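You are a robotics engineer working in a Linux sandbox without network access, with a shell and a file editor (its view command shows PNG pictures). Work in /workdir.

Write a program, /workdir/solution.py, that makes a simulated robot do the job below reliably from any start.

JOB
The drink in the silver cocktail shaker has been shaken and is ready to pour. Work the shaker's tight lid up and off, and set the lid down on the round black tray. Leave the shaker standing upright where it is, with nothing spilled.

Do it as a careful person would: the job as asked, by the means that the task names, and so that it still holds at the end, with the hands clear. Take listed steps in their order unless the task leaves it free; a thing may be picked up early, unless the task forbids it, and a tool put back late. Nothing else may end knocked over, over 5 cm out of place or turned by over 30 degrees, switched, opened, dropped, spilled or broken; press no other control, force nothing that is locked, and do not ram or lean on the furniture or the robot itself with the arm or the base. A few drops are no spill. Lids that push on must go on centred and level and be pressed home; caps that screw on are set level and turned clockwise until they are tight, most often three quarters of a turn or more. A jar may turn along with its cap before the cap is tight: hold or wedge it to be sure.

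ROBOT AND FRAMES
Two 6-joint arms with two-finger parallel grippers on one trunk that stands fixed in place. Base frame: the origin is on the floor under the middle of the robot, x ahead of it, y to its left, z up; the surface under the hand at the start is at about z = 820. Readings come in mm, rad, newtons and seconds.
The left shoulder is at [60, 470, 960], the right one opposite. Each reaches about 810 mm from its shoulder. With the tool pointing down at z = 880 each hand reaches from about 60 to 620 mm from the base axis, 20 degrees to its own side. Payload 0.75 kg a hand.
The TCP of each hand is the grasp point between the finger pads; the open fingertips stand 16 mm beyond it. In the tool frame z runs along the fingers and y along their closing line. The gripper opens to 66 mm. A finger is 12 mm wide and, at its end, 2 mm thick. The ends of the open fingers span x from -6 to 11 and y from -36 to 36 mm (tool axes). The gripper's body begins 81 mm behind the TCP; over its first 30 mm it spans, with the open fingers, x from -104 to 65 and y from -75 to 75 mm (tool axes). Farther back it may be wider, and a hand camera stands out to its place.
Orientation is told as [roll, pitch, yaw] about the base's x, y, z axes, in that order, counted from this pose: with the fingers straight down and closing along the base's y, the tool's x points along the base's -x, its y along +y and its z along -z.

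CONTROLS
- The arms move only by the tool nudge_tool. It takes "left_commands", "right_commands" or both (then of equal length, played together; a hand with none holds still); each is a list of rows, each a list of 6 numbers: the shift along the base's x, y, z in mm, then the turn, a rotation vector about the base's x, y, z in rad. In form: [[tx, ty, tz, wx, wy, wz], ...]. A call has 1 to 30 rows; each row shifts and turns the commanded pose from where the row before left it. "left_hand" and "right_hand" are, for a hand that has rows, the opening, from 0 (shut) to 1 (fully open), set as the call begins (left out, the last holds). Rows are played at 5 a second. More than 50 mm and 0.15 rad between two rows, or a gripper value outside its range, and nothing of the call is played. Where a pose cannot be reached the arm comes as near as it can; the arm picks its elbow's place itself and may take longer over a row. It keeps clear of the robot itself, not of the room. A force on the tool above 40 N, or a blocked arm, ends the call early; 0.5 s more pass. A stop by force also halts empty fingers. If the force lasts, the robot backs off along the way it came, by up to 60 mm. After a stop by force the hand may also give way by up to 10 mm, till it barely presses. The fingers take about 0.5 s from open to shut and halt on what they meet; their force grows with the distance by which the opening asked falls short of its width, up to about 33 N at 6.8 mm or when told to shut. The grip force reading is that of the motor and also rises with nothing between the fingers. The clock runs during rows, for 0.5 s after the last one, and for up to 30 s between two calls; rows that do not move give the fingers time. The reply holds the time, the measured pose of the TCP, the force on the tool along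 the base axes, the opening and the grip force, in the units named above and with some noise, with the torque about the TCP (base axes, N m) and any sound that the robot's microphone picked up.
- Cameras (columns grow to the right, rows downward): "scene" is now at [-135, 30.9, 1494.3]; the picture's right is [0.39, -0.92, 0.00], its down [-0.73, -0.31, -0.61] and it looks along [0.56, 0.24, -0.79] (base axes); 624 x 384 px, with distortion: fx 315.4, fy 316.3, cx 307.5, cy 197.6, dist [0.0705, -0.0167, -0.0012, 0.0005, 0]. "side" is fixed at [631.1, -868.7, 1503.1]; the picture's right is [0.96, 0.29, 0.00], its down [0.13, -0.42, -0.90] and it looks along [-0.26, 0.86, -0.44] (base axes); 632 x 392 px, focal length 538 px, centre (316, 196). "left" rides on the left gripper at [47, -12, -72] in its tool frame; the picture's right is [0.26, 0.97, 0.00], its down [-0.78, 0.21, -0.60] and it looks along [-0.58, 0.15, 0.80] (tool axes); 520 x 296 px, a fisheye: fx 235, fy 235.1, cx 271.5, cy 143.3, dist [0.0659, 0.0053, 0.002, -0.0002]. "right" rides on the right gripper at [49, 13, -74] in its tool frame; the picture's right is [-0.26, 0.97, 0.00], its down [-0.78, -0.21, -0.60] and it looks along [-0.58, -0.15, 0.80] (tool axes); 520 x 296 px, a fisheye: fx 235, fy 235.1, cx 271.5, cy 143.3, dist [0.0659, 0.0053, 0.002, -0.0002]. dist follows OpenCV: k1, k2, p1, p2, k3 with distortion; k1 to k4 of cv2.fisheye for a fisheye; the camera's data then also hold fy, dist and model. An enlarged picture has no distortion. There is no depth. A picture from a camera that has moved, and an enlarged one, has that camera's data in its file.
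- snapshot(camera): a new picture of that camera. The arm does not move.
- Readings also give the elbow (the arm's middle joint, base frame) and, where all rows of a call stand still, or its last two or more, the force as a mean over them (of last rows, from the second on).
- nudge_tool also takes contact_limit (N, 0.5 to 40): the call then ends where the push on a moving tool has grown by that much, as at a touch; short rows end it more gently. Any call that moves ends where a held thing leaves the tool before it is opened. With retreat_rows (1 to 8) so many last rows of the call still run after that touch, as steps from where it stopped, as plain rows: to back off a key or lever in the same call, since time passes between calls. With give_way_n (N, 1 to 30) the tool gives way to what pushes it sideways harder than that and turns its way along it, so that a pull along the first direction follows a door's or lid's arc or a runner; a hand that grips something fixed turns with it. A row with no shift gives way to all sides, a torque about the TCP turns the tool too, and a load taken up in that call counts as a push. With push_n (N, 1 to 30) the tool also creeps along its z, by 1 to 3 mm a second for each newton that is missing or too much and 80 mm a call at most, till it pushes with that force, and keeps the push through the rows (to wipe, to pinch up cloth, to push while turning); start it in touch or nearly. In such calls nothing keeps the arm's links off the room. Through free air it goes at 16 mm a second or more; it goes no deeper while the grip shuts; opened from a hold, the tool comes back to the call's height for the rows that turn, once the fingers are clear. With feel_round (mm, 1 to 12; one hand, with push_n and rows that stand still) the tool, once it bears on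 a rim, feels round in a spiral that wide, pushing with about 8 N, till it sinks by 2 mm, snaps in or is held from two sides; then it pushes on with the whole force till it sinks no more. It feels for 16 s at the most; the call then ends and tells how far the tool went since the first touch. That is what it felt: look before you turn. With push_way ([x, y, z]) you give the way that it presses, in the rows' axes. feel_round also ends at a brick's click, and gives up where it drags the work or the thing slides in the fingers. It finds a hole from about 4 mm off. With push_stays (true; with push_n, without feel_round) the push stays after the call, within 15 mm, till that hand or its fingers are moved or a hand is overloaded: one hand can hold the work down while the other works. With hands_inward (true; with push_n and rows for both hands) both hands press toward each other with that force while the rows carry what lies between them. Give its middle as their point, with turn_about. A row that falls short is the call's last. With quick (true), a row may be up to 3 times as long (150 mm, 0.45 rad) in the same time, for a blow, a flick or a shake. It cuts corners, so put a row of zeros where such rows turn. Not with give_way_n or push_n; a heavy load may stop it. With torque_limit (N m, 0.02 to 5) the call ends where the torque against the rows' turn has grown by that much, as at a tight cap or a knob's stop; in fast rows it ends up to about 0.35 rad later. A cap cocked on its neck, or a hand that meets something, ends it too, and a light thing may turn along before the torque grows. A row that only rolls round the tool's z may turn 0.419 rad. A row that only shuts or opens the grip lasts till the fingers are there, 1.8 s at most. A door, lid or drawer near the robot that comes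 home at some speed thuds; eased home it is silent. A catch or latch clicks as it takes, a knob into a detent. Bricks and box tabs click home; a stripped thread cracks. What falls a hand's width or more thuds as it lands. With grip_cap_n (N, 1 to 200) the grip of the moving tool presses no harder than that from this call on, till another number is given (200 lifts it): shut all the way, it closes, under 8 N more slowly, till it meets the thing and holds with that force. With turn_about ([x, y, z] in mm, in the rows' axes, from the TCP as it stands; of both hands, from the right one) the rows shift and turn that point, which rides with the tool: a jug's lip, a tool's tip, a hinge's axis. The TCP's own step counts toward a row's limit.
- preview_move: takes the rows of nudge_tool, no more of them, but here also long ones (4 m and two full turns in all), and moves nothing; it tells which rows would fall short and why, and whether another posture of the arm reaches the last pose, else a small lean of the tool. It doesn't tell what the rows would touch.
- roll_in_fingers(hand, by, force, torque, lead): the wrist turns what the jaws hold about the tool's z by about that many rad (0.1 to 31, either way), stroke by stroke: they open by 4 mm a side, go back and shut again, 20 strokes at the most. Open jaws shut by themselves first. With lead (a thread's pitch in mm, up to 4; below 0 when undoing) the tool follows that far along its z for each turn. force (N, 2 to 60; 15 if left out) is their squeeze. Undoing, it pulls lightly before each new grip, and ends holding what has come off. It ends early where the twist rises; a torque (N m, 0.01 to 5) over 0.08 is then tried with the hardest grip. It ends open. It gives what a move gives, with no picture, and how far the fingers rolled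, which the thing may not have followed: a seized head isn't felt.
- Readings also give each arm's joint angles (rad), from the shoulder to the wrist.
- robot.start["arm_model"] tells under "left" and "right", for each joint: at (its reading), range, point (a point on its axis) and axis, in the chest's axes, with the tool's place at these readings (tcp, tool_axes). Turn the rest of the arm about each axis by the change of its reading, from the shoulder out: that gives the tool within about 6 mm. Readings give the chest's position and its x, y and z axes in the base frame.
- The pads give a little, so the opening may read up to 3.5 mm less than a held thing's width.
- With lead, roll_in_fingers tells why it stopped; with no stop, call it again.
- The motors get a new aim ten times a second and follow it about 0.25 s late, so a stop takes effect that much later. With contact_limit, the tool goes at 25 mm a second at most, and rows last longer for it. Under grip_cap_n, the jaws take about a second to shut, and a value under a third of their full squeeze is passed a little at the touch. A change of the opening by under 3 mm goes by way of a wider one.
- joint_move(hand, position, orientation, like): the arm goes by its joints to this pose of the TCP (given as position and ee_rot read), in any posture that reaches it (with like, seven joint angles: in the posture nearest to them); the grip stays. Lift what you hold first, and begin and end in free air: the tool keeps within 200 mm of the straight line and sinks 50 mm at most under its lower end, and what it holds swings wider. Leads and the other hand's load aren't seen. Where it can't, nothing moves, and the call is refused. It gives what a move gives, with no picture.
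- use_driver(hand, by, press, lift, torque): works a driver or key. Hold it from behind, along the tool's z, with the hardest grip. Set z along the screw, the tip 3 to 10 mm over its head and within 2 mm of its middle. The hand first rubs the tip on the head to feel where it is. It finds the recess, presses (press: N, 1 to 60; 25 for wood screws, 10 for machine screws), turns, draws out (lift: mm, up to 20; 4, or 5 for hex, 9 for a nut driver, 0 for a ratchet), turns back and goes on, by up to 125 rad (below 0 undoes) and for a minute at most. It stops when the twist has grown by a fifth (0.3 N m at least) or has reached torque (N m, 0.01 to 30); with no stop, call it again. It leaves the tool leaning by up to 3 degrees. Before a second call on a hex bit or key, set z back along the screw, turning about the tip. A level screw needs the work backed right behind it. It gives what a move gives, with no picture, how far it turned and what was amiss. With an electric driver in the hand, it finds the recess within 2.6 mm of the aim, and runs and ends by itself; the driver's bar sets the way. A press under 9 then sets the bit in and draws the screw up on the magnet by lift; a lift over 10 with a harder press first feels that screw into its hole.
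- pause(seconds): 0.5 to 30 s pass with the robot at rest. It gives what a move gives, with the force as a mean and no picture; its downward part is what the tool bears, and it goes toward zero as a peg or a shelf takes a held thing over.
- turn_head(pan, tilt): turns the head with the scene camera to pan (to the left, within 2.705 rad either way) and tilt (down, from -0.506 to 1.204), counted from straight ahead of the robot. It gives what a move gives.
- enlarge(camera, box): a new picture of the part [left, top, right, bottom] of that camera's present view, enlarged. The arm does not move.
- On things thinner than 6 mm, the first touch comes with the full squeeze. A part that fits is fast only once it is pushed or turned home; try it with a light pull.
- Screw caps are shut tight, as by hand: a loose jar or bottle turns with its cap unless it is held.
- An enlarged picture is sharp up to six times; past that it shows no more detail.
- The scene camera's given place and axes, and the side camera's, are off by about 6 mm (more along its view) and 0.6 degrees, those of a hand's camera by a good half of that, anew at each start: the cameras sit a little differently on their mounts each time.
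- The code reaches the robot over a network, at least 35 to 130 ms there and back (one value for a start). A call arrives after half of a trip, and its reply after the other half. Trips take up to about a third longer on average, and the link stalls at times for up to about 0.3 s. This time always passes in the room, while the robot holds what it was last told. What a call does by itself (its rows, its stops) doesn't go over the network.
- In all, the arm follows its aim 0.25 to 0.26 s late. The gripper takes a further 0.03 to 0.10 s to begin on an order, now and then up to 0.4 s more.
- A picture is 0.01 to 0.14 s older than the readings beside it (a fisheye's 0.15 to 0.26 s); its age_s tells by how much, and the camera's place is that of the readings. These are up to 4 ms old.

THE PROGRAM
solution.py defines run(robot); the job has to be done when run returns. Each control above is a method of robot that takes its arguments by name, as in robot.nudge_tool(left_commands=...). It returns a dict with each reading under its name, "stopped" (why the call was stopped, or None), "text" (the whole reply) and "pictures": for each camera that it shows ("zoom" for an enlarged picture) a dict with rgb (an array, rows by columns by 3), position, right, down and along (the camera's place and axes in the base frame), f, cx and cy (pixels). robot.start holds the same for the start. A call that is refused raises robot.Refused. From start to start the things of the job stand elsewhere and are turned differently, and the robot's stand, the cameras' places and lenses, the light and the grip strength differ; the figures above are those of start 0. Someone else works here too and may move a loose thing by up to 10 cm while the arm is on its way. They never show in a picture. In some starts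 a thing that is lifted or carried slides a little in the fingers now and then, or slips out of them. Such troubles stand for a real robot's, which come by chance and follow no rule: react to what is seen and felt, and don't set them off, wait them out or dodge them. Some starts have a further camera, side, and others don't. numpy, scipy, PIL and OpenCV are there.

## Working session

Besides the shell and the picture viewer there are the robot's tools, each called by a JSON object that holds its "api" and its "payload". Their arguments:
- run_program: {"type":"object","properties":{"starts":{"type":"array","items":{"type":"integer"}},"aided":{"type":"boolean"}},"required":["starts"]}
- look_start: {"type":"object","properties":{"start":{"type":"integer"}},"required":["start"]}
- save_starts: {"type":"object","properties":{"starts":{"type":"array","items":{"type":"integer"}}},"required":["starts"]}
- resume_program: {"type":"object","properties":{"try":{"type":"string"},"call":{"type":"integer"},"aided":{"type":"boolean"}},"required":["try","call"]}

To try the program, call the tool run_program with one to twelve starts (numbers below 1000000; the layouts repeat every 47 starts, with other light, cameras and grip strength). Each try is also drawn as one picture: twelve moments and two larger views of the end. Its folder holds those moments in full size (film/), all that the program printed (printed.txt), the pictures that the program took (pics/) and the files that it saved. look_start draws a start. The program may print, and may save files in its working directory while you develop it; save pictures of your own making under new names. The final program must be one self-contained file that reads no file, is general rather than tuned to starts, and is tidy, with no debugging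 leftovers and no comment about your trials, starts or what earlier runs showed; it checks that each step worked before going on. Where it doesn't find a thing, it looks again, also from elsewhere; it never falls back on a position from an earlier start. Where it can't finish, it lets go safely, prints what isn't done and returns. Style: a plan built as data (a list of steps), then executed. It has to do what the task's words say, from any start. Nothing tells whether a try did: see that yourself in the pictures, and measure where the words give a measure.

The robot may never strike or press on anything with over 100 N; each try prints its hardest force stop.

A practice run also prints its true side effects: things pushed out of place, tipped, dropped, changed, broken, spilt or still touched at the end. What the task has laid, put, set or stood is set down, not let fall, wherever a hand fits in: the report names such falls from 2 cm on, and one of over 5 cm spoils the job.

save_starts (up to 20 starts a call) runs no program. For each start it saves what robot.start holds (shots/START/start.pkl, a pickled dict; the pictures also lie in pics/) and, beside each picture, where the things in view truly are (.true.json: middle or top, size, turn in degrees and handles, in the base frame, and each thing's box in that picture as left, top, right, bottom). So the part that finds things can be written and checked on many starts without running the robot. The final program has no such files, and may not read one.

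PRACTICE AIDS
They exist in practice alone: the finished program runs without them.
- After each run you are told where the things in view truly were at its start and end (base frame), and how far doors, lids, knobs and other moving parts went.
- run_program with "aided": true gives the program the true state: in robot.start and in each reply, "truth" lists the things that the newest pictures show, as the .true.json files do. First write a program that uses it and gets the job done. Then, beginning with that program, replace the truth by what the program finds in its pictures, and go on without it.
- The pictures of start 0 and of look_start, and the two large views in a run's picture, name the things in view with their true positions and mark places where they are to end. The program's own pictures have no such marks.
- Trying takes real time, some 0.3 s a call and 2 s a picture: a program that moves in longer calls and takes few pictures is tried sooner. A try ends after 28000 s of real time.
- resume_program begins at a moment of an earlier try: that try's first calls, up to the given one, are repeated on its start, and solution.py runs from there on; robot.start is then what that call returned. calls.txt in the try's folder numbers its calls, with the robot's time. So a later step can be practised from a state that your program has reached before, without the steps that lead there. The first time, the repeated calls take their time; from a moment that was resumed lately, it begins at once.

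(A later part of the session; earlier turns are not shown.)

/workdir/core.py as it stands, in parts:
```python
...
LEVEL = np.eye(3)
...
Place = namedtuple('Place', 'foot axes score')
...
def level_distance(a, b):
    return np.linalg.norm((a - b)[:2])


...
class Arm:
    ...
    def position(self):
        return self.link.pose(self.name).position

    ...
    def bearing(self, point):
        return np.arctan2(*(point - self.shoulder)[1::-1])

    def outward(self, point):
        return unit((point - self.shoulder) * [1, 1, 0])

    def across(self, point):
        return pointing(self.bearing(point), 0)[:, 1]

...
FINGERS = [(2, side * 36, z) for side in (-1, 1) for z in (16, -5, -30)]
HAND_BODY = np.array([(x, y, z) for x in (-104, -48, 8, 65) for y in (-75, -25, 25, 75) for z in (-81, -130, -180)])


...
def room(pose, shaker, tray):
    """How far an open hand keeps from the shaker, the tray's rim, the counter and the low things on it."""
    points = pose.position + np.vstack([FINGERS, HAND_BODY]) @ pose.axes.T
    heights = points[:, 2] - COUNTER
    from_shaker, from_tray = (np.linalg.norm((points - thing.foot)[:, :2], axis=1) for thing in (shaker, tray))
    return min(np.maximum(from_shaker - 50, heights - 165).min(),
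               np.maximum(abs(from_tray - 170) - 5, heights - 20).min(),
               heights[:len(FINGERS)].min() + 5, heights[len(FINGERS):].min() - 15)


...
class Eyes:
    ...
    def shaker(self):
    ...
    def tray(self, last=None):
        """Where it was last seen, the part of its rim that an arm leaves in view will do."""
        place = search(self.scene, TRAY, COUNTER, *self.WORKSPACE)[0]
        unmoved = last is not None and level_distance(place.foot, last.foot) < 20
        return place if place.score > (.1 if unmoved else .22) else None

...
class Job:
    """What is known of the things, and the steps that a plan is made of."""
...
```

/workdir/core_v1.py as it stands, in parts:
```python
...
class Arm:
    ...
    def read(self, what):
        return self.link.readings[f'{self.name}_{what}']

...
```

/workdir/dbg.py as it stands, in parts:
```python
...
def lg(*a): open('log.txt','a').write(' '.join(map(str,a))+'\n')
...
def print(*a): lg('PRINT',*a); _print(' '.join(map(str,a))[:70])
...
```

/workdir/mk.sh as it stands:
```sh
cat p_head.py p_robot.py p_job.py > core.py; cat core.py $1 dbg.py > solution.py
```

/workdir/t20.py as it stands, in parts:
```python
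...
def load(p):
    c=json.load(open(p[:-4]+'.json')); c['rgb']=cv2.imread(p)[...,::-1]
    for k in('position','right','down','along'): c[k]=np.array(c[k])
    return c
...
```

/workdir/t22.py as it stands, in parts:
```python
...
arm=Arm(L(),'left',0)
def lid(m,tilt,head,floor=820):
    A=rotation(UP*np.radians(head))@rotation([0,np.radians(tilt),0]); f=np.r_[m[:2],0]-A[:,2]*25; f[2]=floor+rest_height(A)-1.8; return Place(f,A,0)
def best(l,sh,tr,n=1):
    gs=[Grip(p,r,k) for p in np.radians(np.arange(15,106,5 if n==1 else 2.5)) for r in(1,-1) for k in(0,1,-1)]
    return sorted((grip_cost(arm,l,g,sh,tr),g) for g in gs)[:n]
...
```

View /workdir/v_hand.png

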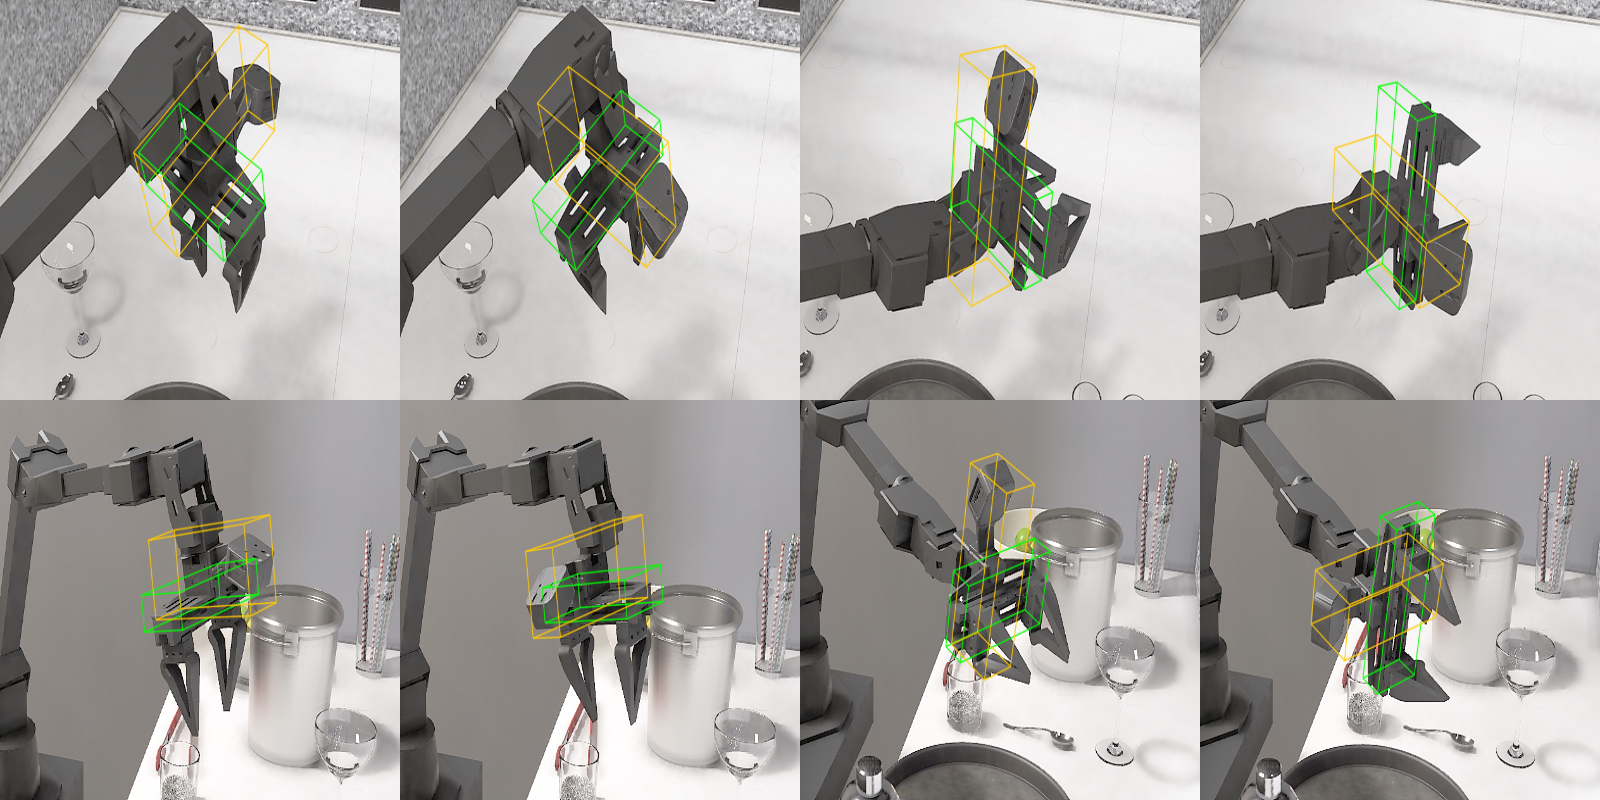

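```bash
cd /workdir; cat > t29.py <<'EOF'
import core,sys
from t22 import *
old=core.HAND_BODY
new=np.array([(x, y, z) for x in (-35, 35) for y in (-75, -25, 25, 75) for z in (-70, -115)]+[(x, y, z) for x in (-104, -48, 8, 65) for y in (-30, 30) for z in (-81, -130, -180)])
lay=[]
for f in sorted(glob.glob('shots/*/pics/*scene.true.json')):
    T={t['name']:t for t in (lambda j:j if isinstance(j,list) else j['things'])(json.load(open(f)))}
    if 'cocktail shaker' in T and 'round tray' in T: lay.append([np.r_[T[k]['centre'][:2],820.] for k in('cocktail shaker','round tray')])
def one(i):
    rng=np.random.default_rng(i); S,T=lay[i%len(lay)]
    while 1:
        m=S+(T-S)*rng.uniform(0,.5)+np.r_[rng.normal(size=2)*70,0]
        if level_distance(m,S)>80 and level_distance(m,T)>205: break
    h=rng.uniform(-180,180); l=lid(m,121,h); out=[]
    for hb in (old,new):
        core.HAND_BODY=hb
        c,g=best(l,Place(S,LEVEL,0),Place(T,LEVEL,0))[0]; out.append(c)
    rel=(m-S)[:2]@np.c_[arm.outward(S),arm.across(S)][:2]
    return *out,(h-np.degrees(arm.bearing(m))+180)%360-180,*rel,level_distance(m,arm.shoulder),g.part
R=np.array(Pool(2).map(one,range(300))); pickle.dump(R,open('mc.pkl','wb'))
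for k in (0,1): print([(t,(R[:,k]>t).mean().round(2)) for t in(3,5,8,12,20)])
print(R[R[:,1]>8])
EOF
time python t29.py
```

```text
[(3, np.float64(0.42)), (5, np.float64(0.35)), (8, np.float64(0.26)), (12, np.float64(0.22)), (20, np.float64(0.04))]
[(3, np.float64(0.36)), (5, np.float64(0.29)), (8, np.float64(0.22)), (12, np.float64(0.17)), (20, np.float64(0.04))]
[[  12.5    9.5 -155.4   17.5   99.2  585.     0. ]
 [  14.3   13.7    0.5  185.2   77.8  713.     1. ]
 [  75.    70.5   87.3  107.2  192.9  758.8    1. ]
 [  18.5   18.6 -116.4  122.4   65.2  582.7    0. ]
 [  18.8   16.3 -100.6  -58.1  148.2  651.6    0. ]
 [  12.7   13.  -130.4    9.7   96.5  676.4    0. ]
 [  16.1   17.6 -119.4   48.6   70.1  519.7    1. ]
 [   8.7    9.4   78.6   12.   123.4  584.2   -1. ]
 [  12.5   12.6 -133.2   42.2  -75.2  649.5    0. ]
 [  13.8   12.6  154.9   24.5   81.7  533.7    0. ]
 [  17.    15.7  104.6   20.7  128.6  642.7    0. ]
 [   9.1    9.1   90.6  -15.4  152.4  679.7    1. ]
 [  17.2   17.2 -154.2  103.6   89.1  567.3    0. ]
 [  13.7   10.8  -60.2   81.2  -70.1  552.1    1. ]
 [  16.5   16.5 -142.5   60.1   82.4  611.6    0. ]
 [  21.9   21.3   43.3   99.3  120.2  802.5    1. ]
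 [  13.8   13.8 -152.    29.6   77.2  538.1    0. ]
 [  16.7   11.9   63.6   30.9   86.1  777.6    1. ]
 [  17.9   17.7  148.3   89.8   72.1  677.4    0. ]
 [  13.8   15.5 -136.4   51.5   94.6  516.9    0. ]
 [  14.4   15.  -160.3   70.2   80.6  634.4    0. ]
 [  13.7   11.8  -29.3   81.9    6.   627.9    1. ]
 [  14.1   14.3  -98.6  -30.3  136.8  611.9    1. ]
 [  34.    33.   -16.3  104.7   -2.1  846.6   -1. ]
 [  13.1   11.2 -111.4 -144.8    2.8  572.3    0. ]
 [  13.2   13.1  118.8    4.8  100.1  704.6    0. ]
 [  27.1   23.4  -90.2  -25.8  189.2  746.6    0. ]
 [  17.2   16.7   76.9  123.5   49.5  728.1    1. ]
 [  19.8   19.6 -166.5   96.7  -32.1  585.6    0. ]
 [  13.1   11.3 -109.2  -39.4  -78.2  592.5    0. ]
 [  14.    13.6  144.9   95.3   98.7  686.2    0. ]
 [  15.7   11.5  -64.4   43.   118.   769.2   -1. ]
 [  15.4   14.6  130.6   62.1   65.1  522.9    0. ]
 [  24.9   21.5   94.3   16.1  162.   727.     0. ]
 [  14.6   15.  -177.6   54.9  -82.9  619.5    0. ]
 [ 137.5  131.1  -56.7  167.9   94.9  911.    -1. ]
 [  18.2   15.6  101.8  -49.8   89.7  638.5    0. ]
 [  13.     9.4 -148.    11.4   92.4  569.4    0. ]
 [  12.1    8.9  171.4   22.    89.6  532.5    0. ]
 [  18.    18.4  -70.3  114.4  -33.5  741.9   -1. ]
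 [  16.7    9.2  -58.2  133.1  103.6  699.9   -1. ]
 [  16.4   16.  -173.6   76.6  -97.2  776.9    0. ]
 [  14.9   12.8  105.5  -12.2  124.1  585.7    0. ]
 [  10.1    9.4  -60.8  173.9   28.2  631.2    1. ]
 [  16.    16.3  153.   116.1  -53.5  660.9    0. ]
 [  77.7   72.9  152.6  121.5 -100.4  875.3    0. ]
 [  15.2   14.    91.3   35.8  117.6  606.4    1. ]
 [  16.9   18.3   89.5  104.5   50.8  652.4    1. ]
 [  15.2   13.8  -25.2  126.6  104.6  737.     1. ]
 [  11.1    9.3 -109.6  -92.4  124.3  657.7    0. ]
 [  14.8   13.4   63.2   72.7   68.4  600.2    1. ]
 [  20.6   17.7   97.7  -39.6  189.1  669.7    0. ]
 [  30.4   26.2  158.8   73.3  108.6  822.4    0. ]
 [  19.    19.  -179.5   92.3  -41.7  704.3    0. ]
 [  24.3   23.9   98.   104.6  -50.4  783.5    0. ]
 [  37.8   38.1 -178.4  102.   -24.5  840.5    0. ]
 [  15.6   13.8  108.6   52.7   66.   559.6    0. ]
 [  17.3   17.3  -61.9   62.4  -53.1  691.2    1. ]
 [  16.5   14.3  105.4  -70.   131.2  621.7    0. ]
 [  12.3   11.4  132.2   34.1   81.1  649.9    0. ]
 [  25.5   21.7   92.7   41.1 -104.1  708.5    0. ]
 [  17.1   14.8  107.2   18.5  150.3  639.3    0. ]
 [  16.6   15.8  129.3   72.1  -92.1  582.3    0. ]
 [  23.5   18.2  154.6  162.6  112.9  797.4    0. ]
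 [  19.4   19.3 -112.6  118.   -62.9  721.9    0. ]
 [  10.8   10.5   51.2  167.5    7.9  633.9   -1. ]]
real	2m34.112s
user	4m54.376s
sys	0m0.172s
```

```bash
cd /workdir; python - <<'EOF'
s=open('p_job.py').read()
old="HAND_BODY = np.array([(x, y, z) for x in (-104, -48, 8, 65) for y in (-75, -25, 25, 75) for z in (-81, -130, -180)])\n"
new=("RAIL = [(x, y, z) for x in (-35, 35) for y in (-75, -25, 25, 75) for z in (-70, -115)]\n"
     "BRACKET = [(x, y, z) for x in (-104, -48, 8, 65) for y in (-30, 30) for z in (-81, -130, -180)]\n")
assert old in s
s=s.replace(old,new).replace("np.vstack([FINGERS, HAND_BODY])","np.array(FINGERS + RAIL + BRACKET)")
open('p_job.py','w').write(s)
EOF
cat > x9.py <<'EOF'


def _off(rng):
    a = rng.uniform(0, 6.28); return rng.uniform(20, 100) * np.array([np.cos(a), np.sin(a), 0])
_ap = Job.approach_shaker
def _ap2(self, shape):
    if not getattr(self, 'm1', 0):
        self.m1 = 1
        d = _off(np.random.default_rng(int(abs(self.left.position.sum()) * 1000) % 100000))
        self.shaker = self.shaker._replace(foot=self.shaker.foot + d); self.lid = self.lid._replace(foot=self.lid.foot + d)
        lg('PRACTICE shaker belief off', d)
    return _ap(self, shape)
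Job.approach_shaker = _ap2
_cl = Job.clear_shaker
def _cl2(self):
    if not getattr(self, 'm2', 0):
        self.m2 = 1
        d = _off(np.random.default_rng(int(abs(self.left.position.sum()) * 1000) % 100000))
        self.tray = self.tray._replace(foot=self.tray.foot + d); lg('PRACTICE tray belief off', d)
    return _cl(self)
Job.clear_shaker = _cl2
EOF
sh mk.sh x9.py; grep -n HAND_BODY core.py
```

```text
(no output)
```

{"api": "run_program", "payload": {"starts": [47,48,49,52,54,58,61,62], "aided": true}}

```text
start 47: the program ran to its end; ended at 221 s after 159 calls; force stops 0; side effects: none; picture: runs/043_start47/film.png
truly, at the start (base frame, mm): cocktail shaker middle [358.0, -3.0, 903.0], turned 94.0 degrees; round tray middle [447.0, 285.0, 832.0], turned -95.0 degrees; shaker lid middle [358.0, -3.0, 1005.0], turned 94.0 degrees; shot glass middle [585.0, 18.0, 850.0], turned -90.0 degrees; shot glass middle [585.0, -62.0, 850.0], turned -90.0 degrees; cocktail cherry middle [579.0, -184.0, 833.0], turned -40.0 degrees; cocktail cherry middle [579.0, -252.0, 833.0], turned 60.0 degrees; cocktail cherry middle [611.0, -150.0, 833.0], turned -90.0 degrees; garnish dish middle [595.0, -220.0, 835.0], turned -88.0 degrees; cocktail cherry middle [611.0, -218.0, 833.0], turned 10.0 degrees
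truly, at the end (base frame, mm): cocktail shaker middle [364.0, 0.0, 903.0], turned 86.0 degrees; round tray middle [447.0, 285.0, 832.0], turned -95.0 degrees; sugar glass middle [380.0, 558.0, 855.0], turned -90.0 degrees; teaspoon middle [525.0, 558.0, 827.0], turned -10.0 degrees; shaker lid middle [434.0, 259.0, 852.0], turned 106.0 degrees; bar spoon middle [555.0, -540.0, 824.0], turned -88.0 degrees; cocktail glass middle [670.0, 558.0, 890.0], turned -90.0 degrees; muddler middle [615.0, -520.0, 834.0], turned -93.0 degrees; ice bucket handle middle [496.0, 821.0, 987.0], turned to 93.0 degrees (shut 93.0, open -93.0); cocktail cherry middle [611.0, -286.0, 833.0], turned 110.0 degrees; cocktail cherry middle [579.0, -252.0, 833.0], turned 60.0 degrees; tongs middle [360.0, 773.0, 835.0], turned -87.0 degrees
truly, parts that move: ice bucket handle turns from 93 (shut) to -93 (open) degrees: 93 at the start, 93 to 93 on the way, 93 at the end; right glass cupboard door turns from 0 (shut) to 108 (open) degrees: 0 at the start, 0 to 0 on the way, 0 at the end
Could not hold the shaker: the shaker has been moved
Done: the lid is set down on the tray and the shaker stands open.

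start 48: the program ran to its end; ended at 247 s after 179 calls; force stops 0; side effects: none; picture: runs/043_start48/film.png
truly, at the start (base frame, mm): cocktail shaker middle [440.0, 78.0, 903.0], turned -108.0 degrees; round tray middle [515.0, 341.0, 832.0], turned -90.0 degrees; shaker lid middle [440.0, 78.0, 1005.0], turned -108.0 degrees; shot glass middle [635.0, -9.0, 850.0], turned -90.0 degrees; shot glass middle [635.0, 71.0, 850.0], turned -90.0 degrees; cocktail cherry middle [629.0, -134.0, 833.0], turned -40.0 degrees
truly, at the end (base frame, mm): cocktail shaker middle [440.0, 78.0, 903.0], turned -107.0 degrees; round tray middle [515.0, 341.0, 832.0], turned -90.0 degrees; sugar glass middle [430.0, 611.0, 855.0], turned -90.0 degrees; shaker lid middle [521.0, 334.0, 852.0], turned -72.0 degrees; bar spoon middle [605.0, -490.0, 824.0], turned -88.0 degrees; teaspoon middle [575.0, 611.0, 827.0], turned -10.0 degrees; muddler middle [665.0, -470.0, 834.0], turned -93.0 degrees; cocktail glass middle [720.0, 611.0, 890.0], turned -90.0 degrees
truly, parts that move: right glass cupboard door turns from 0 (shut) to 108 (open) degrees: 0 at the start, 0 to 0 on the way, 0 at the end
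Could not hold the shaker: the right hand does not see what it is to g
Could not work the lid off: stopped in row 1 (left hand): the held thi
Done: the lid is set down on the tray and the shaker stands open.

start 49: the program ran to its end; ended at 212 s after 154 calls; force stops 0; side effects: none; picture: runs/043_start49/film.png
truly, at the start (base frame, mm): cocktail shaker middle [356.0, 82.0, 903.0], turned -140.0 degrees; round tray middle [602.0, 366.0, 832.0], turned 96.0 degrees; shaker lid middle [356.0, 82.0, 1005.0], turned -140.0 degrees; shot glass middle [585.0, 136.0, 850.0], turned -90.0 degrees; shot glass middle [585.0, 56.0, 850.0], turned -90.0 degrees; cocktail cherry middle [579.0, -134.0, 833.0], turned -40.0 degrees; sugar glass middle [380.0, 676.0, 855.0], turned -90.0 degrees; cocktail cherry middle [611.0, -100.0, 833.0], turned -90.0 degrees; cocktail cherry middle [579.0, -202.0, 833.0], turned 60.0 degrees; garnish dish middle [595.0, -170.0, 835.0], turned -88.0 degrees; cocktail cherry middle [611.0, -168.0, 833.0], turned 10.0 degrees; teaspoon middle [525.0, 676.0, 827.0], turned -10.0 degrees
truly, at the end (base frame, mm): cocktail shaker middle [361.0, 85.0, 903.0], turned -145.0 degrees; round tray middle [602.0, 366.0, 832.0], turned 96.0 degrees; bar spoon middle [555.0, -490.0, 824.0], turned -88.0 degrees; sugar glass middle [380.0, 676.0, 855.0], turned -90.0 degrees; shaker lid middle [582.0, 364.0, 852.0], turned -115.0 degrees; muddler middle [615.0, -470.0, 834.0], turned -93.0 degrees; teaspoon middle [525.0, 676.0, 827.0], turned -10.0 degrees; cocktail glass middle [670.0, 676.0, 890.0], turned -90.0 degrees; jigger middle [580.0, -735.0, 864.0], turned -90.0 degrees; ice bucket handle middle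 [496.0, 871.0, 987.0], turned to 93.0 degrees (shut 93.0, open -93.0); cocktail cherry middle [611.0, -236.0, 833.0], turned 110.0 degrees
truly, parts that move: ice bucket handle turns from 93 (shut) to -93 (open) degrees: 93 at the start, 93 to 93 on the way, 93 at the end; right glass cupboard door turns from 0 (shut) to 108 (open) degrees: 0 at the start, 0 to 0 on the way, 0 at the end
Could not hold the shaker: the shaker has been moved
Done: the lid is set down on the tray and the shaker stands open.

start 52: the program ran to its end; ended at 312 s after 200 calls; force stops 0; side effects: none; picture: runs/043_start52/film.png
truly, at the start (base frame, mm): cocktail shaker middle [402.0, -36.0, 903.0], turned 117.0 degrees; round tray middle [530.0, 264.0, 832.0], turned -11.0 degrees; shaker lid middle [402.0, -36.0, 1005.0], turned 117.0 degrees; shot glass middle [635.0, 17.0, 850.0], turned -90.0 degrees
truly, at the end (base frame, mm): cocktail shaker middle [412.0, -28.0, 903.0], turned 103.0 degrees; round tray middle [530.0, 264.0, 832.0], turned -11.0 degrees; sugar glass middle [430.0, 557.0, 855.0], turned -90.0 degrees; shaker lid middle [520.0, 280.0, 853.0], turned -86.0 degrees; teaspoon middle [575.0, 557.0, 827.0], turned -10.0 degrees; bar spoon middle [605.0, -540.0, 824.0], turned -88.0 degrees; ice bucket handle middle [546.0, 821.0, 987.0], turned to 93.0 degrees (shut 93.0, open -93.0); cocktail glass middle [720.0, 557.0, 890.0], turned -90.0 degrees; muddler middle [665.0, -520.0, 834.0], turned -93.0 degrees; tongs middle [410.0, 772.0, 835.0], turned -87.0 degrees
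truly, parts that move: ice bucket handle turns from 93 (shut) to -93 (open) degrees: 93 at the start, 93 to 93 on the way, 93 at the end; right glass cupboard door turns from 0 (shut) to 108 (open) degrees: 0 at the start, 0 to 0 on the way, 0 at the end; left glass cupboard door turns from 0 (shut) to 108 (open) degrees: 0 at the start, 0 to 0 on the way, 0 at the end
Could not hold the shaker: the right hand does not see what it is to g
Could not carry the lid to the tray: stopped in row 3 (left hand): the
Done: the lid is set down on the tray and the shaker stands open.

start 54: the program ran to its end; ended at 210 s after 144 calls; force stops 0; side effects: none; picture: runs/043_start54/film.png
truly, at the start (base frame, mm): cocktail shaker middle [446.0, -65.0, 903.0], turned -99.0 degrees; round tray middle [590.0, 308.0, 832.0], turned 92.0 degrees; shaker lid middle [446.0, -65.0, 1005.0], turned -99.0 degrees; cocktail cherry middle [629.0, -184.0, 833.0], turned -40.0 degrees
truly, at the end (base frame, mm): cocktail shaker middle [446.0, -62.0, 903.0], turned -98.0 degrees; round tray middle [590.0, 308.0, 832.0], turned 92.0 degrees; sugar glass middle [473.0, 600.0, 855.0], turned -90.0 degrees; bar spoon middle [605.0, -540.0, 824.0], turned -88.0 degrees; shaker lid middle [585.0, 301.0, 852.0], turned -63.0 degrees; ice bucket handle middle [546.0, 821.0, 987.0], turned to 93.0 degrees (shut 93.0, open -93.0); muddler middle [665.0, -520.0, 834.0], turned -93.0 degrees; teaspoon middle [618.0, 600.0, 827.0], turned -10.0 degrees; cocktail cherry middle [629.0, -252.0, 833.0], turned 60.0 degrees
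truly, parts that move: ice bucket handle turns from 93 (shut) to -93 (open) degrees: 93 at the start, 93 to 93 on the way, 93 at the end; right glass cupboard door turns from 0 (shut) to 108 (open) degrees: 0 at the start, 0 to 0 on the way, 0 at the end
Could not hold the shaker: the right hand does not see what it is to g
Done: the lid is set down on the tray and the shaker stands open.

start 58: the program ran to its end; ended at 216 s after 152 calls; force stops 0; side effects: none; picture: runs/043_start58/film.png
truly, at the start (base frame, mm): cocktail shaker middle [506.0, -62.0, 903.0], turned -68.0 degrees; round tray middle [482.0, 357.0, 832.0], turned -167.0 degrees; shaker lid middle [506.0, -62.0, 1005.0], turned -68.0 degrees; cocktail cherry middle [629.0, -202.0, 833.0], turned 60.0 degrees; cocktail cherry middle [629.0, -134.0, 833.0], turned -40.0 degrees
truly, at the end (base frame, mm): cocktail shaker middle [508.0, -60.0, 903.0], turned -67.0 degrees; round tray middle [482.0, 357.0, 832.0], turned -167.0 degrees; shaker lid middle [469.0, 346.0, 852.0], turned -33.0 degrees; sugar glass middle [490.0, 650.0, 855.0], turned -90.0 degrees; bar spoon middle [605.0, -490.0, 824.0], turned -88.0 degrees; muddler middle [665.0, -470.0, 834.0], turned -93.0 degrees
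truly, parts that move: right glass cupboard door turns from 0 (shut) to 108 (open) degrees: 0 at the start, 0 to 0 on the way, 0 at the end
Could not hold the shaker: the shaker has been moved
Done: the lid is set down on the tray and the shaker stands open.

start 61: the program ran to its end; ended at 215 s after 159 calls; force stops 0; side effects: none; picture: runs/043_start61/film.png
truly, at the start (base frame, mm): cocktail shaker middle [383.0, 58.0, 903.0], turned 8.0 degrees; round tray middle [573.0, 359.0, 832.0], turned -12.0 degrees; shaker lid middle [383.0, 58.0, 1005.0], turned 8.0 degrees; cocktail cherry middle [629.0, -84.0, 833.0], turned -40.0 degrees; cocktail cherry middle [629.0, -152.0, 833.0], turned 60.0 degrees; shot glass middle [635.0, 21.0, 850.0], turned -90.0 degrees
truly, at the end (base frame, mm): cocktail shaker middle [395.0, 63.0, 903.0], turned -4.0 degrees; round tray middle [573.0, 359.0, 832.0], turned -12.0 degrees; sugar glass middle [430.0, 641.0, 855.0], turned -90.0 degrees; shaker lid middle [556.0, 366.0, 852.0], turned 30.0 degrees; bar spoon middle [605.0, -440.0, 824.0], turned -88.0 degrees; teaspoon middle [575.0, 641.0, 827.0], turned -10.0 degrees; muddler middle [665.0, -420.0, 834.0], turned -93.0 degrees; jigger middle [630.0, -685.0, 864.0], turned -90.0 degrees
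truly, parts that move: right glass cupboard door turns from 0 (shut) to 108 (open) degrees: 0 at the start, 0 to 0 on the way, 0 at the end
Could not hold the shaker: the right hand does not see what it is to g
Done: the lid is set down on the tray and the shaker stands open.

start 62: the program ran to its end; ended at 234 s after 169 calls; force stops 0; side effects: none; picture: runs/043_start62/film.png
truly, at the start (base frame, mm): cocktail shaker middle [483.0, -65.0, 903.0], turned -95.0 degrees; round tray middle [531.0, 302.0, 832.0], turned 9.0 degrees; shaker lid middle [483.0, -65.0, 1005.0], turned -95.0 degrees; shot glass middle [649.0, 60.0, 850.0], turned -90.0 degrees
truly, at the end (base frame, mm): cocktail shaker middle [486.0, -62.0, 903.0], turned -97.0 degrees; round tray middle [531.0, 302.0, 832.0], turned 9.0 degrees; sugar glass middle [444.0, 600.0, 855.0], turned -90.0 degrees; shaker lid middle [513.0, 325.0, 852.0], turned -66.0 degrees; teaspoon middle [589.0, 600.0, 827.0], turned -10.0 degrees; bar spoon middle [655.0, -540.0, 824.0], turned -88.0 degrees; ice bucket handle middle [596.0, 821.0, 987.0], turned to 93.0 degrees (shut 93.0, open -93.0); cocktail glass middle [734.0, 600.0, 890.0], turned -90.0 degrees
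truly, parts that move: ice bucket handle turns from 93 (shut) to -93 (open) degrees: 93 at the start, 93 to 93 on the way, 93 at the end; right glass cupboard door turns from 0 (shut) to 108 (open) degrees: 0 at the start, 0 to 0 on the way, 0 at the end; left glass cupboard door turns from 0 (shut) to 108 (open) degrees: 0 at the start, 0 to 0 on the way, 0 at the end
Could not hold the shaker: the shaker has been moved
Done: the lid is set down on the tray and the shaker stands open.
```

```bash
cd /workdir; python summ.py 'runs/037_*' 'runs/038_*' 'runs/039_*' 'runs/040_*' 'runs/043_*' | grep '^0' | cut -c1-135
```

```text
037_start6 S[422 107] [ 1.4 -0.3]t0 [ 2.8 -0.6]t0 [ 1.4 -0.3]t0 dyaw-2 lid-tray[-1. 10. 20.]t0 pop[5] heard[(53, 'thud')]
037_start8 S[430 186] [4.1 6.9]t0 [4.6 6.1]t0 [2.9 5.1]t0 dyaw10 lid-tray[ 1.  5. 20.]t0 pop[4] heard[(55, 'thud')]
037_start9 S[ 512 -126] [2.4 3.2]t0 [3.8 3.4]t0 [2. 6.]t0 dyaw9 lid-tray[-4.  0. 20.]t0 pop[10] heard[]
037_start18 S[331 -48] [ 4.1 -4.5]t0 [ 4.1 -4.5]t0 [ 4.1 -4.5]t0 dyaw-9 lid-tray[-6. -1. 20.]t0 pop[6] heard[]
037_start19 S[502  73] [ 2.5 -3.1]t0 [ 3.9 -3.2]t0 [ 4.7 -2.6]t0 dyaw-3 lid-tray[  5. -33.  20.]t0 pop[8] heard[]
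037_start22 S[477  37] [3.2 3.9]t0 [3.9 3.2]t0 [4.3 7.4]t0 dyaw12 lid-tray[-3.  5. 20.]t0 pop[7] heard[(182, 'thud')]
038_start31 S[574 143] [0. 0.]t0 [-34.6   2.3]t0 [2.8 7.6]t0 dyaw6 lid-tray[ 11. -45.  21.]t122 pop[6] heard[]
038_start56 S[ 512 -126] [2.4 3.2]t0 [4.6 2.8]t0 [5.2 3.6]t0 dyaw7 lid-tray[-24.  -7.  20.]t0 pop[8] heard[]
038_start59 S[589  47] [0. 0.]t0 [1.4 0. ]t0 [0.7 0.7]t0 dyaw-4 lid-tray[ 1. 29. 20.]t0 pop[6] heard[]
038_start60 S[ 501 -122] [ 2.2 -0.5]t0 [ 3.  -1.1]t0 [ 3.  -1.1]t0 dyaw-1 lid-tray[ 5. -3. 20.]t0 pop[8] heard[]
038_start70 S[559 -79] [ 3.3 -3.9]t0 [ 4.7 -3.7]t0 [ 4.6 -2.3]t0 dyaw-10 lid-tray[33. 36. 20.]t0 pop[8] heard[]
038_start73 S[ 409 -111] [0.7 0.7]t0 [2.1 0.7]t0 [2.8 1.4]t0 dyaw2 lid-tray[-19.  10.  20.]t0 pop[6] heard[]
038_start75 S[420 189] [ 6.9 -6.5]t0 [ 7.4 -7.3]t0 [ 6.1 -6.9]t0 dyaw-9 lid-tray[-16.  15.  20.]t0 pop[4] heard[]
038_start78 S[574 143] [0. 0.]t0 [-39.6   2.1]t0 [0.6 7. ]t0 dyaw6 lid-tray[-14.  13.  20.]t0 pop[5] heard[]
039_start9 S[ 512 -126] [2.4 3.2]t0 [3.8 3.4]t1 [3.6 4.8]t0 dyaw5 lid-tray[-10.  -2.  20.]t0 pop[10] heard[]
039_start19 S[502  73] [ 3.8 -4.7]t0 [ 5.2 -4.8]t0 [ 5.2 -4.8]t0 dyaw-4 lid-tray[ -2. -17.  20.]t0 pop[7] heard[]
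039_start26 S[ 409 -111] [0.7 0.7]t0 [2.1 0.7]t0 [ 2.1 -2.2]t0 dyaw2 lid-tray[ -3. -11.  20.]t0 pop[5] heard[]
039_start28 S[420 189] [ 6.5 -7.8]t0 [ 7.5 -9.6]t0 [ 8.4 -9.1]t0 dyaw-8 lid-tray[-20.  15.  20.]t0 pop[6] heard[]
039_start57 S[430  -6] [ 5.6 -7. ]t0 [ 6.2 -7.8]t0 [ 6.2 -7.8]t0 dyaw-7 lid-tray[-40.   0.  20.]t0 pop[6] heard[]
039_start60 S[ 501 -122] [ 0.8 -0.6]t0 [2.8 0.3]t0 [2. 1.]t0 dyaw-1 lid-tray[ 6. -2. 20.]t0 pop[10] heard[]
039_start64 S[473 106] [0.2 1.4]t0 [1.6 1.2]t0 [1. 2.]t0 dyaw0 lid-tray[-26.   6.  20.]t0 pop[6] heard[]
039_start65 S[331 -48] [ 2.7 -4.2]t0 [ 4.1 -4.5]t0 [ 4.9 -4. ]t0 dyaw-8 lid-tray[-4. 22. 20.]t0 pop[6] heard[]
040_start3 S[490 -73] [ 4.5 -5.5]t0 [ 5.2 -6.2]t0 [ 2.3 -4.9]t0 dyaw-13 lid-tray[ -45. -390.   36.]t31 pop[6] heard[(103, 'thud')]
040_start8 S[430 186] [4.6 6.1]t0 [5.1 5.2]t0 [6.9 6.2]t0 dyaw9 lid-tray[-11.   6.  20.]t0 pop[4] heard[]
040_start9 S[ 512 -126] [-0.2  1.4]t0 [1.2 1.6]t0 [-0.2  1.4]t0 dyaw1 lid-tray[-5. -1. 20.]t0 pop[8] heard[]
040_start13 S[ 501 -122] [1.2 1.6]t0 [2.6 1.7]t0 [0.6 0.8]t0 dyaw-1 lid-tray[-40. -24.  20.]t180 pop[10] heard[(57, 'thud')]
040_start18 S[331 -48] [ 2.7 -4.2]t0 [ 4.1 -4.5]t0 [ 4.1 -4.5]t0 dyaw-8 lid-tray[-11.  12.  20.]t0 pop[4] heard[]
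040_start23 S[559 -79] [ 3.3 -3.9]t0 [ 4.7 -3.7]t0 [ 3.9 -3.1]t0 dyaw-5 lid-tray[ 2. 23. 20.]t0 pop[8] heard[]
040_start27 S[575 -29] [ 2.3 -2. ]t0 [ 3.  -2.6]t0 [ 3.  -2.6]t0 dyaw-2 lid-tray[-22.  19.  20.]t0 pop[6] heard[]
040_start56 S[ 512 -126] [1.2 1.6]t0 [4. 2.]t1 [4. 2.]t0 dyaw5 lid-tray[-16.  -7.  20.]t0 pop[8] heard[]
043_start47 S[358  -3] [ 4.9 -4. ]t0 [ 6.3 -4.3]t0 [ 5.8 -3.4]t0 dyaw-8 lid-tray[-13. -26.  20.]t0 pop[6] heard[]
043_start48 S[440  78] [0. 0.]t0 [2.2 0.3]t0 [0. 0.]t0 dyaw1 lid-tray[ 6. -7. 20.]t0 pop[5] heard[]
043_start49 S[356  82] [ 5. -3.]t1 [ 5. -3.]t1 [ 5. -3.]t0 dyaw-5 lid-tray[-20.  -2.  20.]t0 pop[5] heard[]
043_start52 S[402 -36] [12.5 -2.9]t0 [13.9 -3.1]t0 [12.5 -2.9]t0 dyaw-14 lid-tray[-10.  16.  21.]t120 pop[5] heard[(95, 'thud')]
043_start54 S[446 -65] [1.4 1.4]t0 [2.9 1.3]t0 [2.2 2.1]t0 dyaw1 lid-tray[-5. -7. 20.]t0 pop[6] heard[]
043_start58 S[506 -62] [0. 0.]t0 [1.4 0.1]t0 [2.8 0.1]t0 dyaw1 lid-tray[-13. -11.  20.]t0 pop[7] heard[]
043_start61 S[383  58] [ 7.8 -7. ]t0 [10.5 -7.6]t0 [10.5 -7.6]t0 dyaw-12 lid-tray[-17.   7.  20.]t0 pop[8] heard[]
043_start62 S[483 -65] [ 2.1 -0.7]t0 [ 3.6 -0.6]t0 [4.2 0.1]t0 dyaw-2 lid-tray[-18.  23.  20.]t0 pop[6] heard[]
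```

```bash
cd /workdir; awk '/===== hold_shaker/{c++} c==2' runs/043_start52/log.txt | awk '/===== grip_lid/{exit} {print}' | cut -c1-170 | grep -v '^\[.*enlarge' | head -70
```

```text
===== hold_shaker
[46] joint_move t=74.0
    r c[ 320.7 -143.9  904.6] p[ 321.6 -144.5  904.3] F[2.2 3.1 7.5] w66.2 g0.1 q[  1. -36.  -0.]
[47] pause t=75.0
>> look right [-3.4 -2.2  4.2] 0.38
>> fit 0.222 [419.2 -32.6 884.4] d [ 11.1   1.9 -20.2] tilt [0.6 0.7]
[49] nudge_tool t=78.6
    r c[ 40.9  41.4 -49.2] p[ 359.  -109.6  848.5] F[-6.8 -8.9  7.5] w66.2 g0.1 q[ -0. -40.   0.]
[50] nudge_tool t=79.6
    r c[-1.8  1.5  5.4] p[ 357.3 -108.3  847.1] F[-4.2 -6.9 -5. ] w66.2 g0.1 q[ -1. -39.   0.]
[51] nudge_tool t=80.6
    r c[0.  0.  6.8] p[ 356.3 -107.9  847.6] F[ -1.6  -3.2 -10.9] w66.2 g0.0 q[ -1. -38.   0.]
[52] nudge_tool t=81.6
    r c[0.  0.  6.3] p[ 357.9 -105.4  856.4] F[ 8.   6.1 -8.5] w66.2 g0.1 q[ -0. -39.   0.]
>> look right [-3.4 -2.2  4.2] 0.38
>> fit 0.223 [420.3 -30.4 887.6] d [1.  2.2 3.2] tilt [0.4 0.6]
[54] nudge_tool t=84.8
    r c[ 27.2  32.  -14.1] p[382.1 -73.1 853.4] F[ -7.3 -11.    5. ] w66.2 g0.1 q[  0. -38.   0.]
[55] nudge_tool t=85.8
    r c[  1.9  -1.6 -11.1] p[383.7 -73.9 842.2] F[-5.6 -7.5  7.5] w66.2 g0.1 q[  1. -39.  -0.]
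>> look right [-3.4 -2.2  4.2] 0.38
>> fit 0.207 [419.6 -31.2 888.8] d [-0.6 -0.8  1.2] tilt [1.5 1.6]
>> fit 0.252 [408.3 -34.2 904.7] d [0.1 0.3 0.1] tilt [0.3 0. ]
[58] nudge_tool t=90.6
    r c[ 8.   8.8 -1.8] p[393.2 -66.2 840.7] F[ -7.9 -10.6   3.9] w66.2 g0.0 q[  0. -34.   0.]
[59] nudge_tool t=91.6
    r c[-1.4  1.2  0. ] p[393.8 -65.9 839.8] F[ -8.2 -11.1   5.7] w66.2 g0.1 q[  0. -34.   0.]
[60] nudge_tool t=92.6
    r c[-1.6  1.3  0. ] p[391.8 -64.4 839.4] F[ -6.3 -10.5   3.4] w66.2 g0.0 q[  0. -34.   0.]
[61] nudge_tool t=94.0
    r c[7.5 8.6 0.6] p[398.4 -55.5 840. ] F[-6.2 -9.1  4.8] w66.2 g0.1 q[ -0. -32.   0.]
[62] nudge_tool t=95.0
    r c[ 0.7 -0.6  0. ] p[398.5 -55.3 839.9] F[-6.7 -4.5  4.3] w66.2 g0.1 q[ -0. -32.   0.]
[63] nudge_tool t=96.0
    r c[ 0.7 -0.6  0. ] p[398.6 -55.2 839.9] F[-4.6 -4.   4.5] w66.2 g0.1 q[ -0. -32.   0.]
[64] nudge_tool t=96.9
    r c[ 0.7 -0.6  0. ] p[399.6 -55.5 840. ] F[-6.1 -6.   3.6] w66.2 g0.2 q[ -0. -32.   0.]
[65] nudge_tool t=98.3
    r c[ 7.3  9.  -0.5] p[407.8 -46.5 838.8] F[ -8.4 -11.3   4.8] w66.2 g0.0 q[  1. -30.  -0.]
    T shaker[411.0, -28.0, 903.0] y104.0 t0 er lid[411.0, -28.0, 1005.0] y104.0 t0
[66] nudge_tool t=99.5
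    r c[4.8 7.  0.4] p[412.3 -40.2 838.6] F[ -9.7 -10.6   4.8] w66.2 g0.1 q[  1. -29.  -0.]
[67] nudge_tool t=101.3
    r c[0. 0. 0.] p[412.4 -39.8 838.3] F[-8.2 -8.4  4.6] w62.9 g23.8 q[ -0. -29.   0.]
    T shaker[412.0, -28.0, 903.0] y104.0 t0 er lid[412.0, -28.0, 1005.0] y104.0 t0
```

```bash
cd /workdir; sh mk.sh
```

```text
(no output)
```

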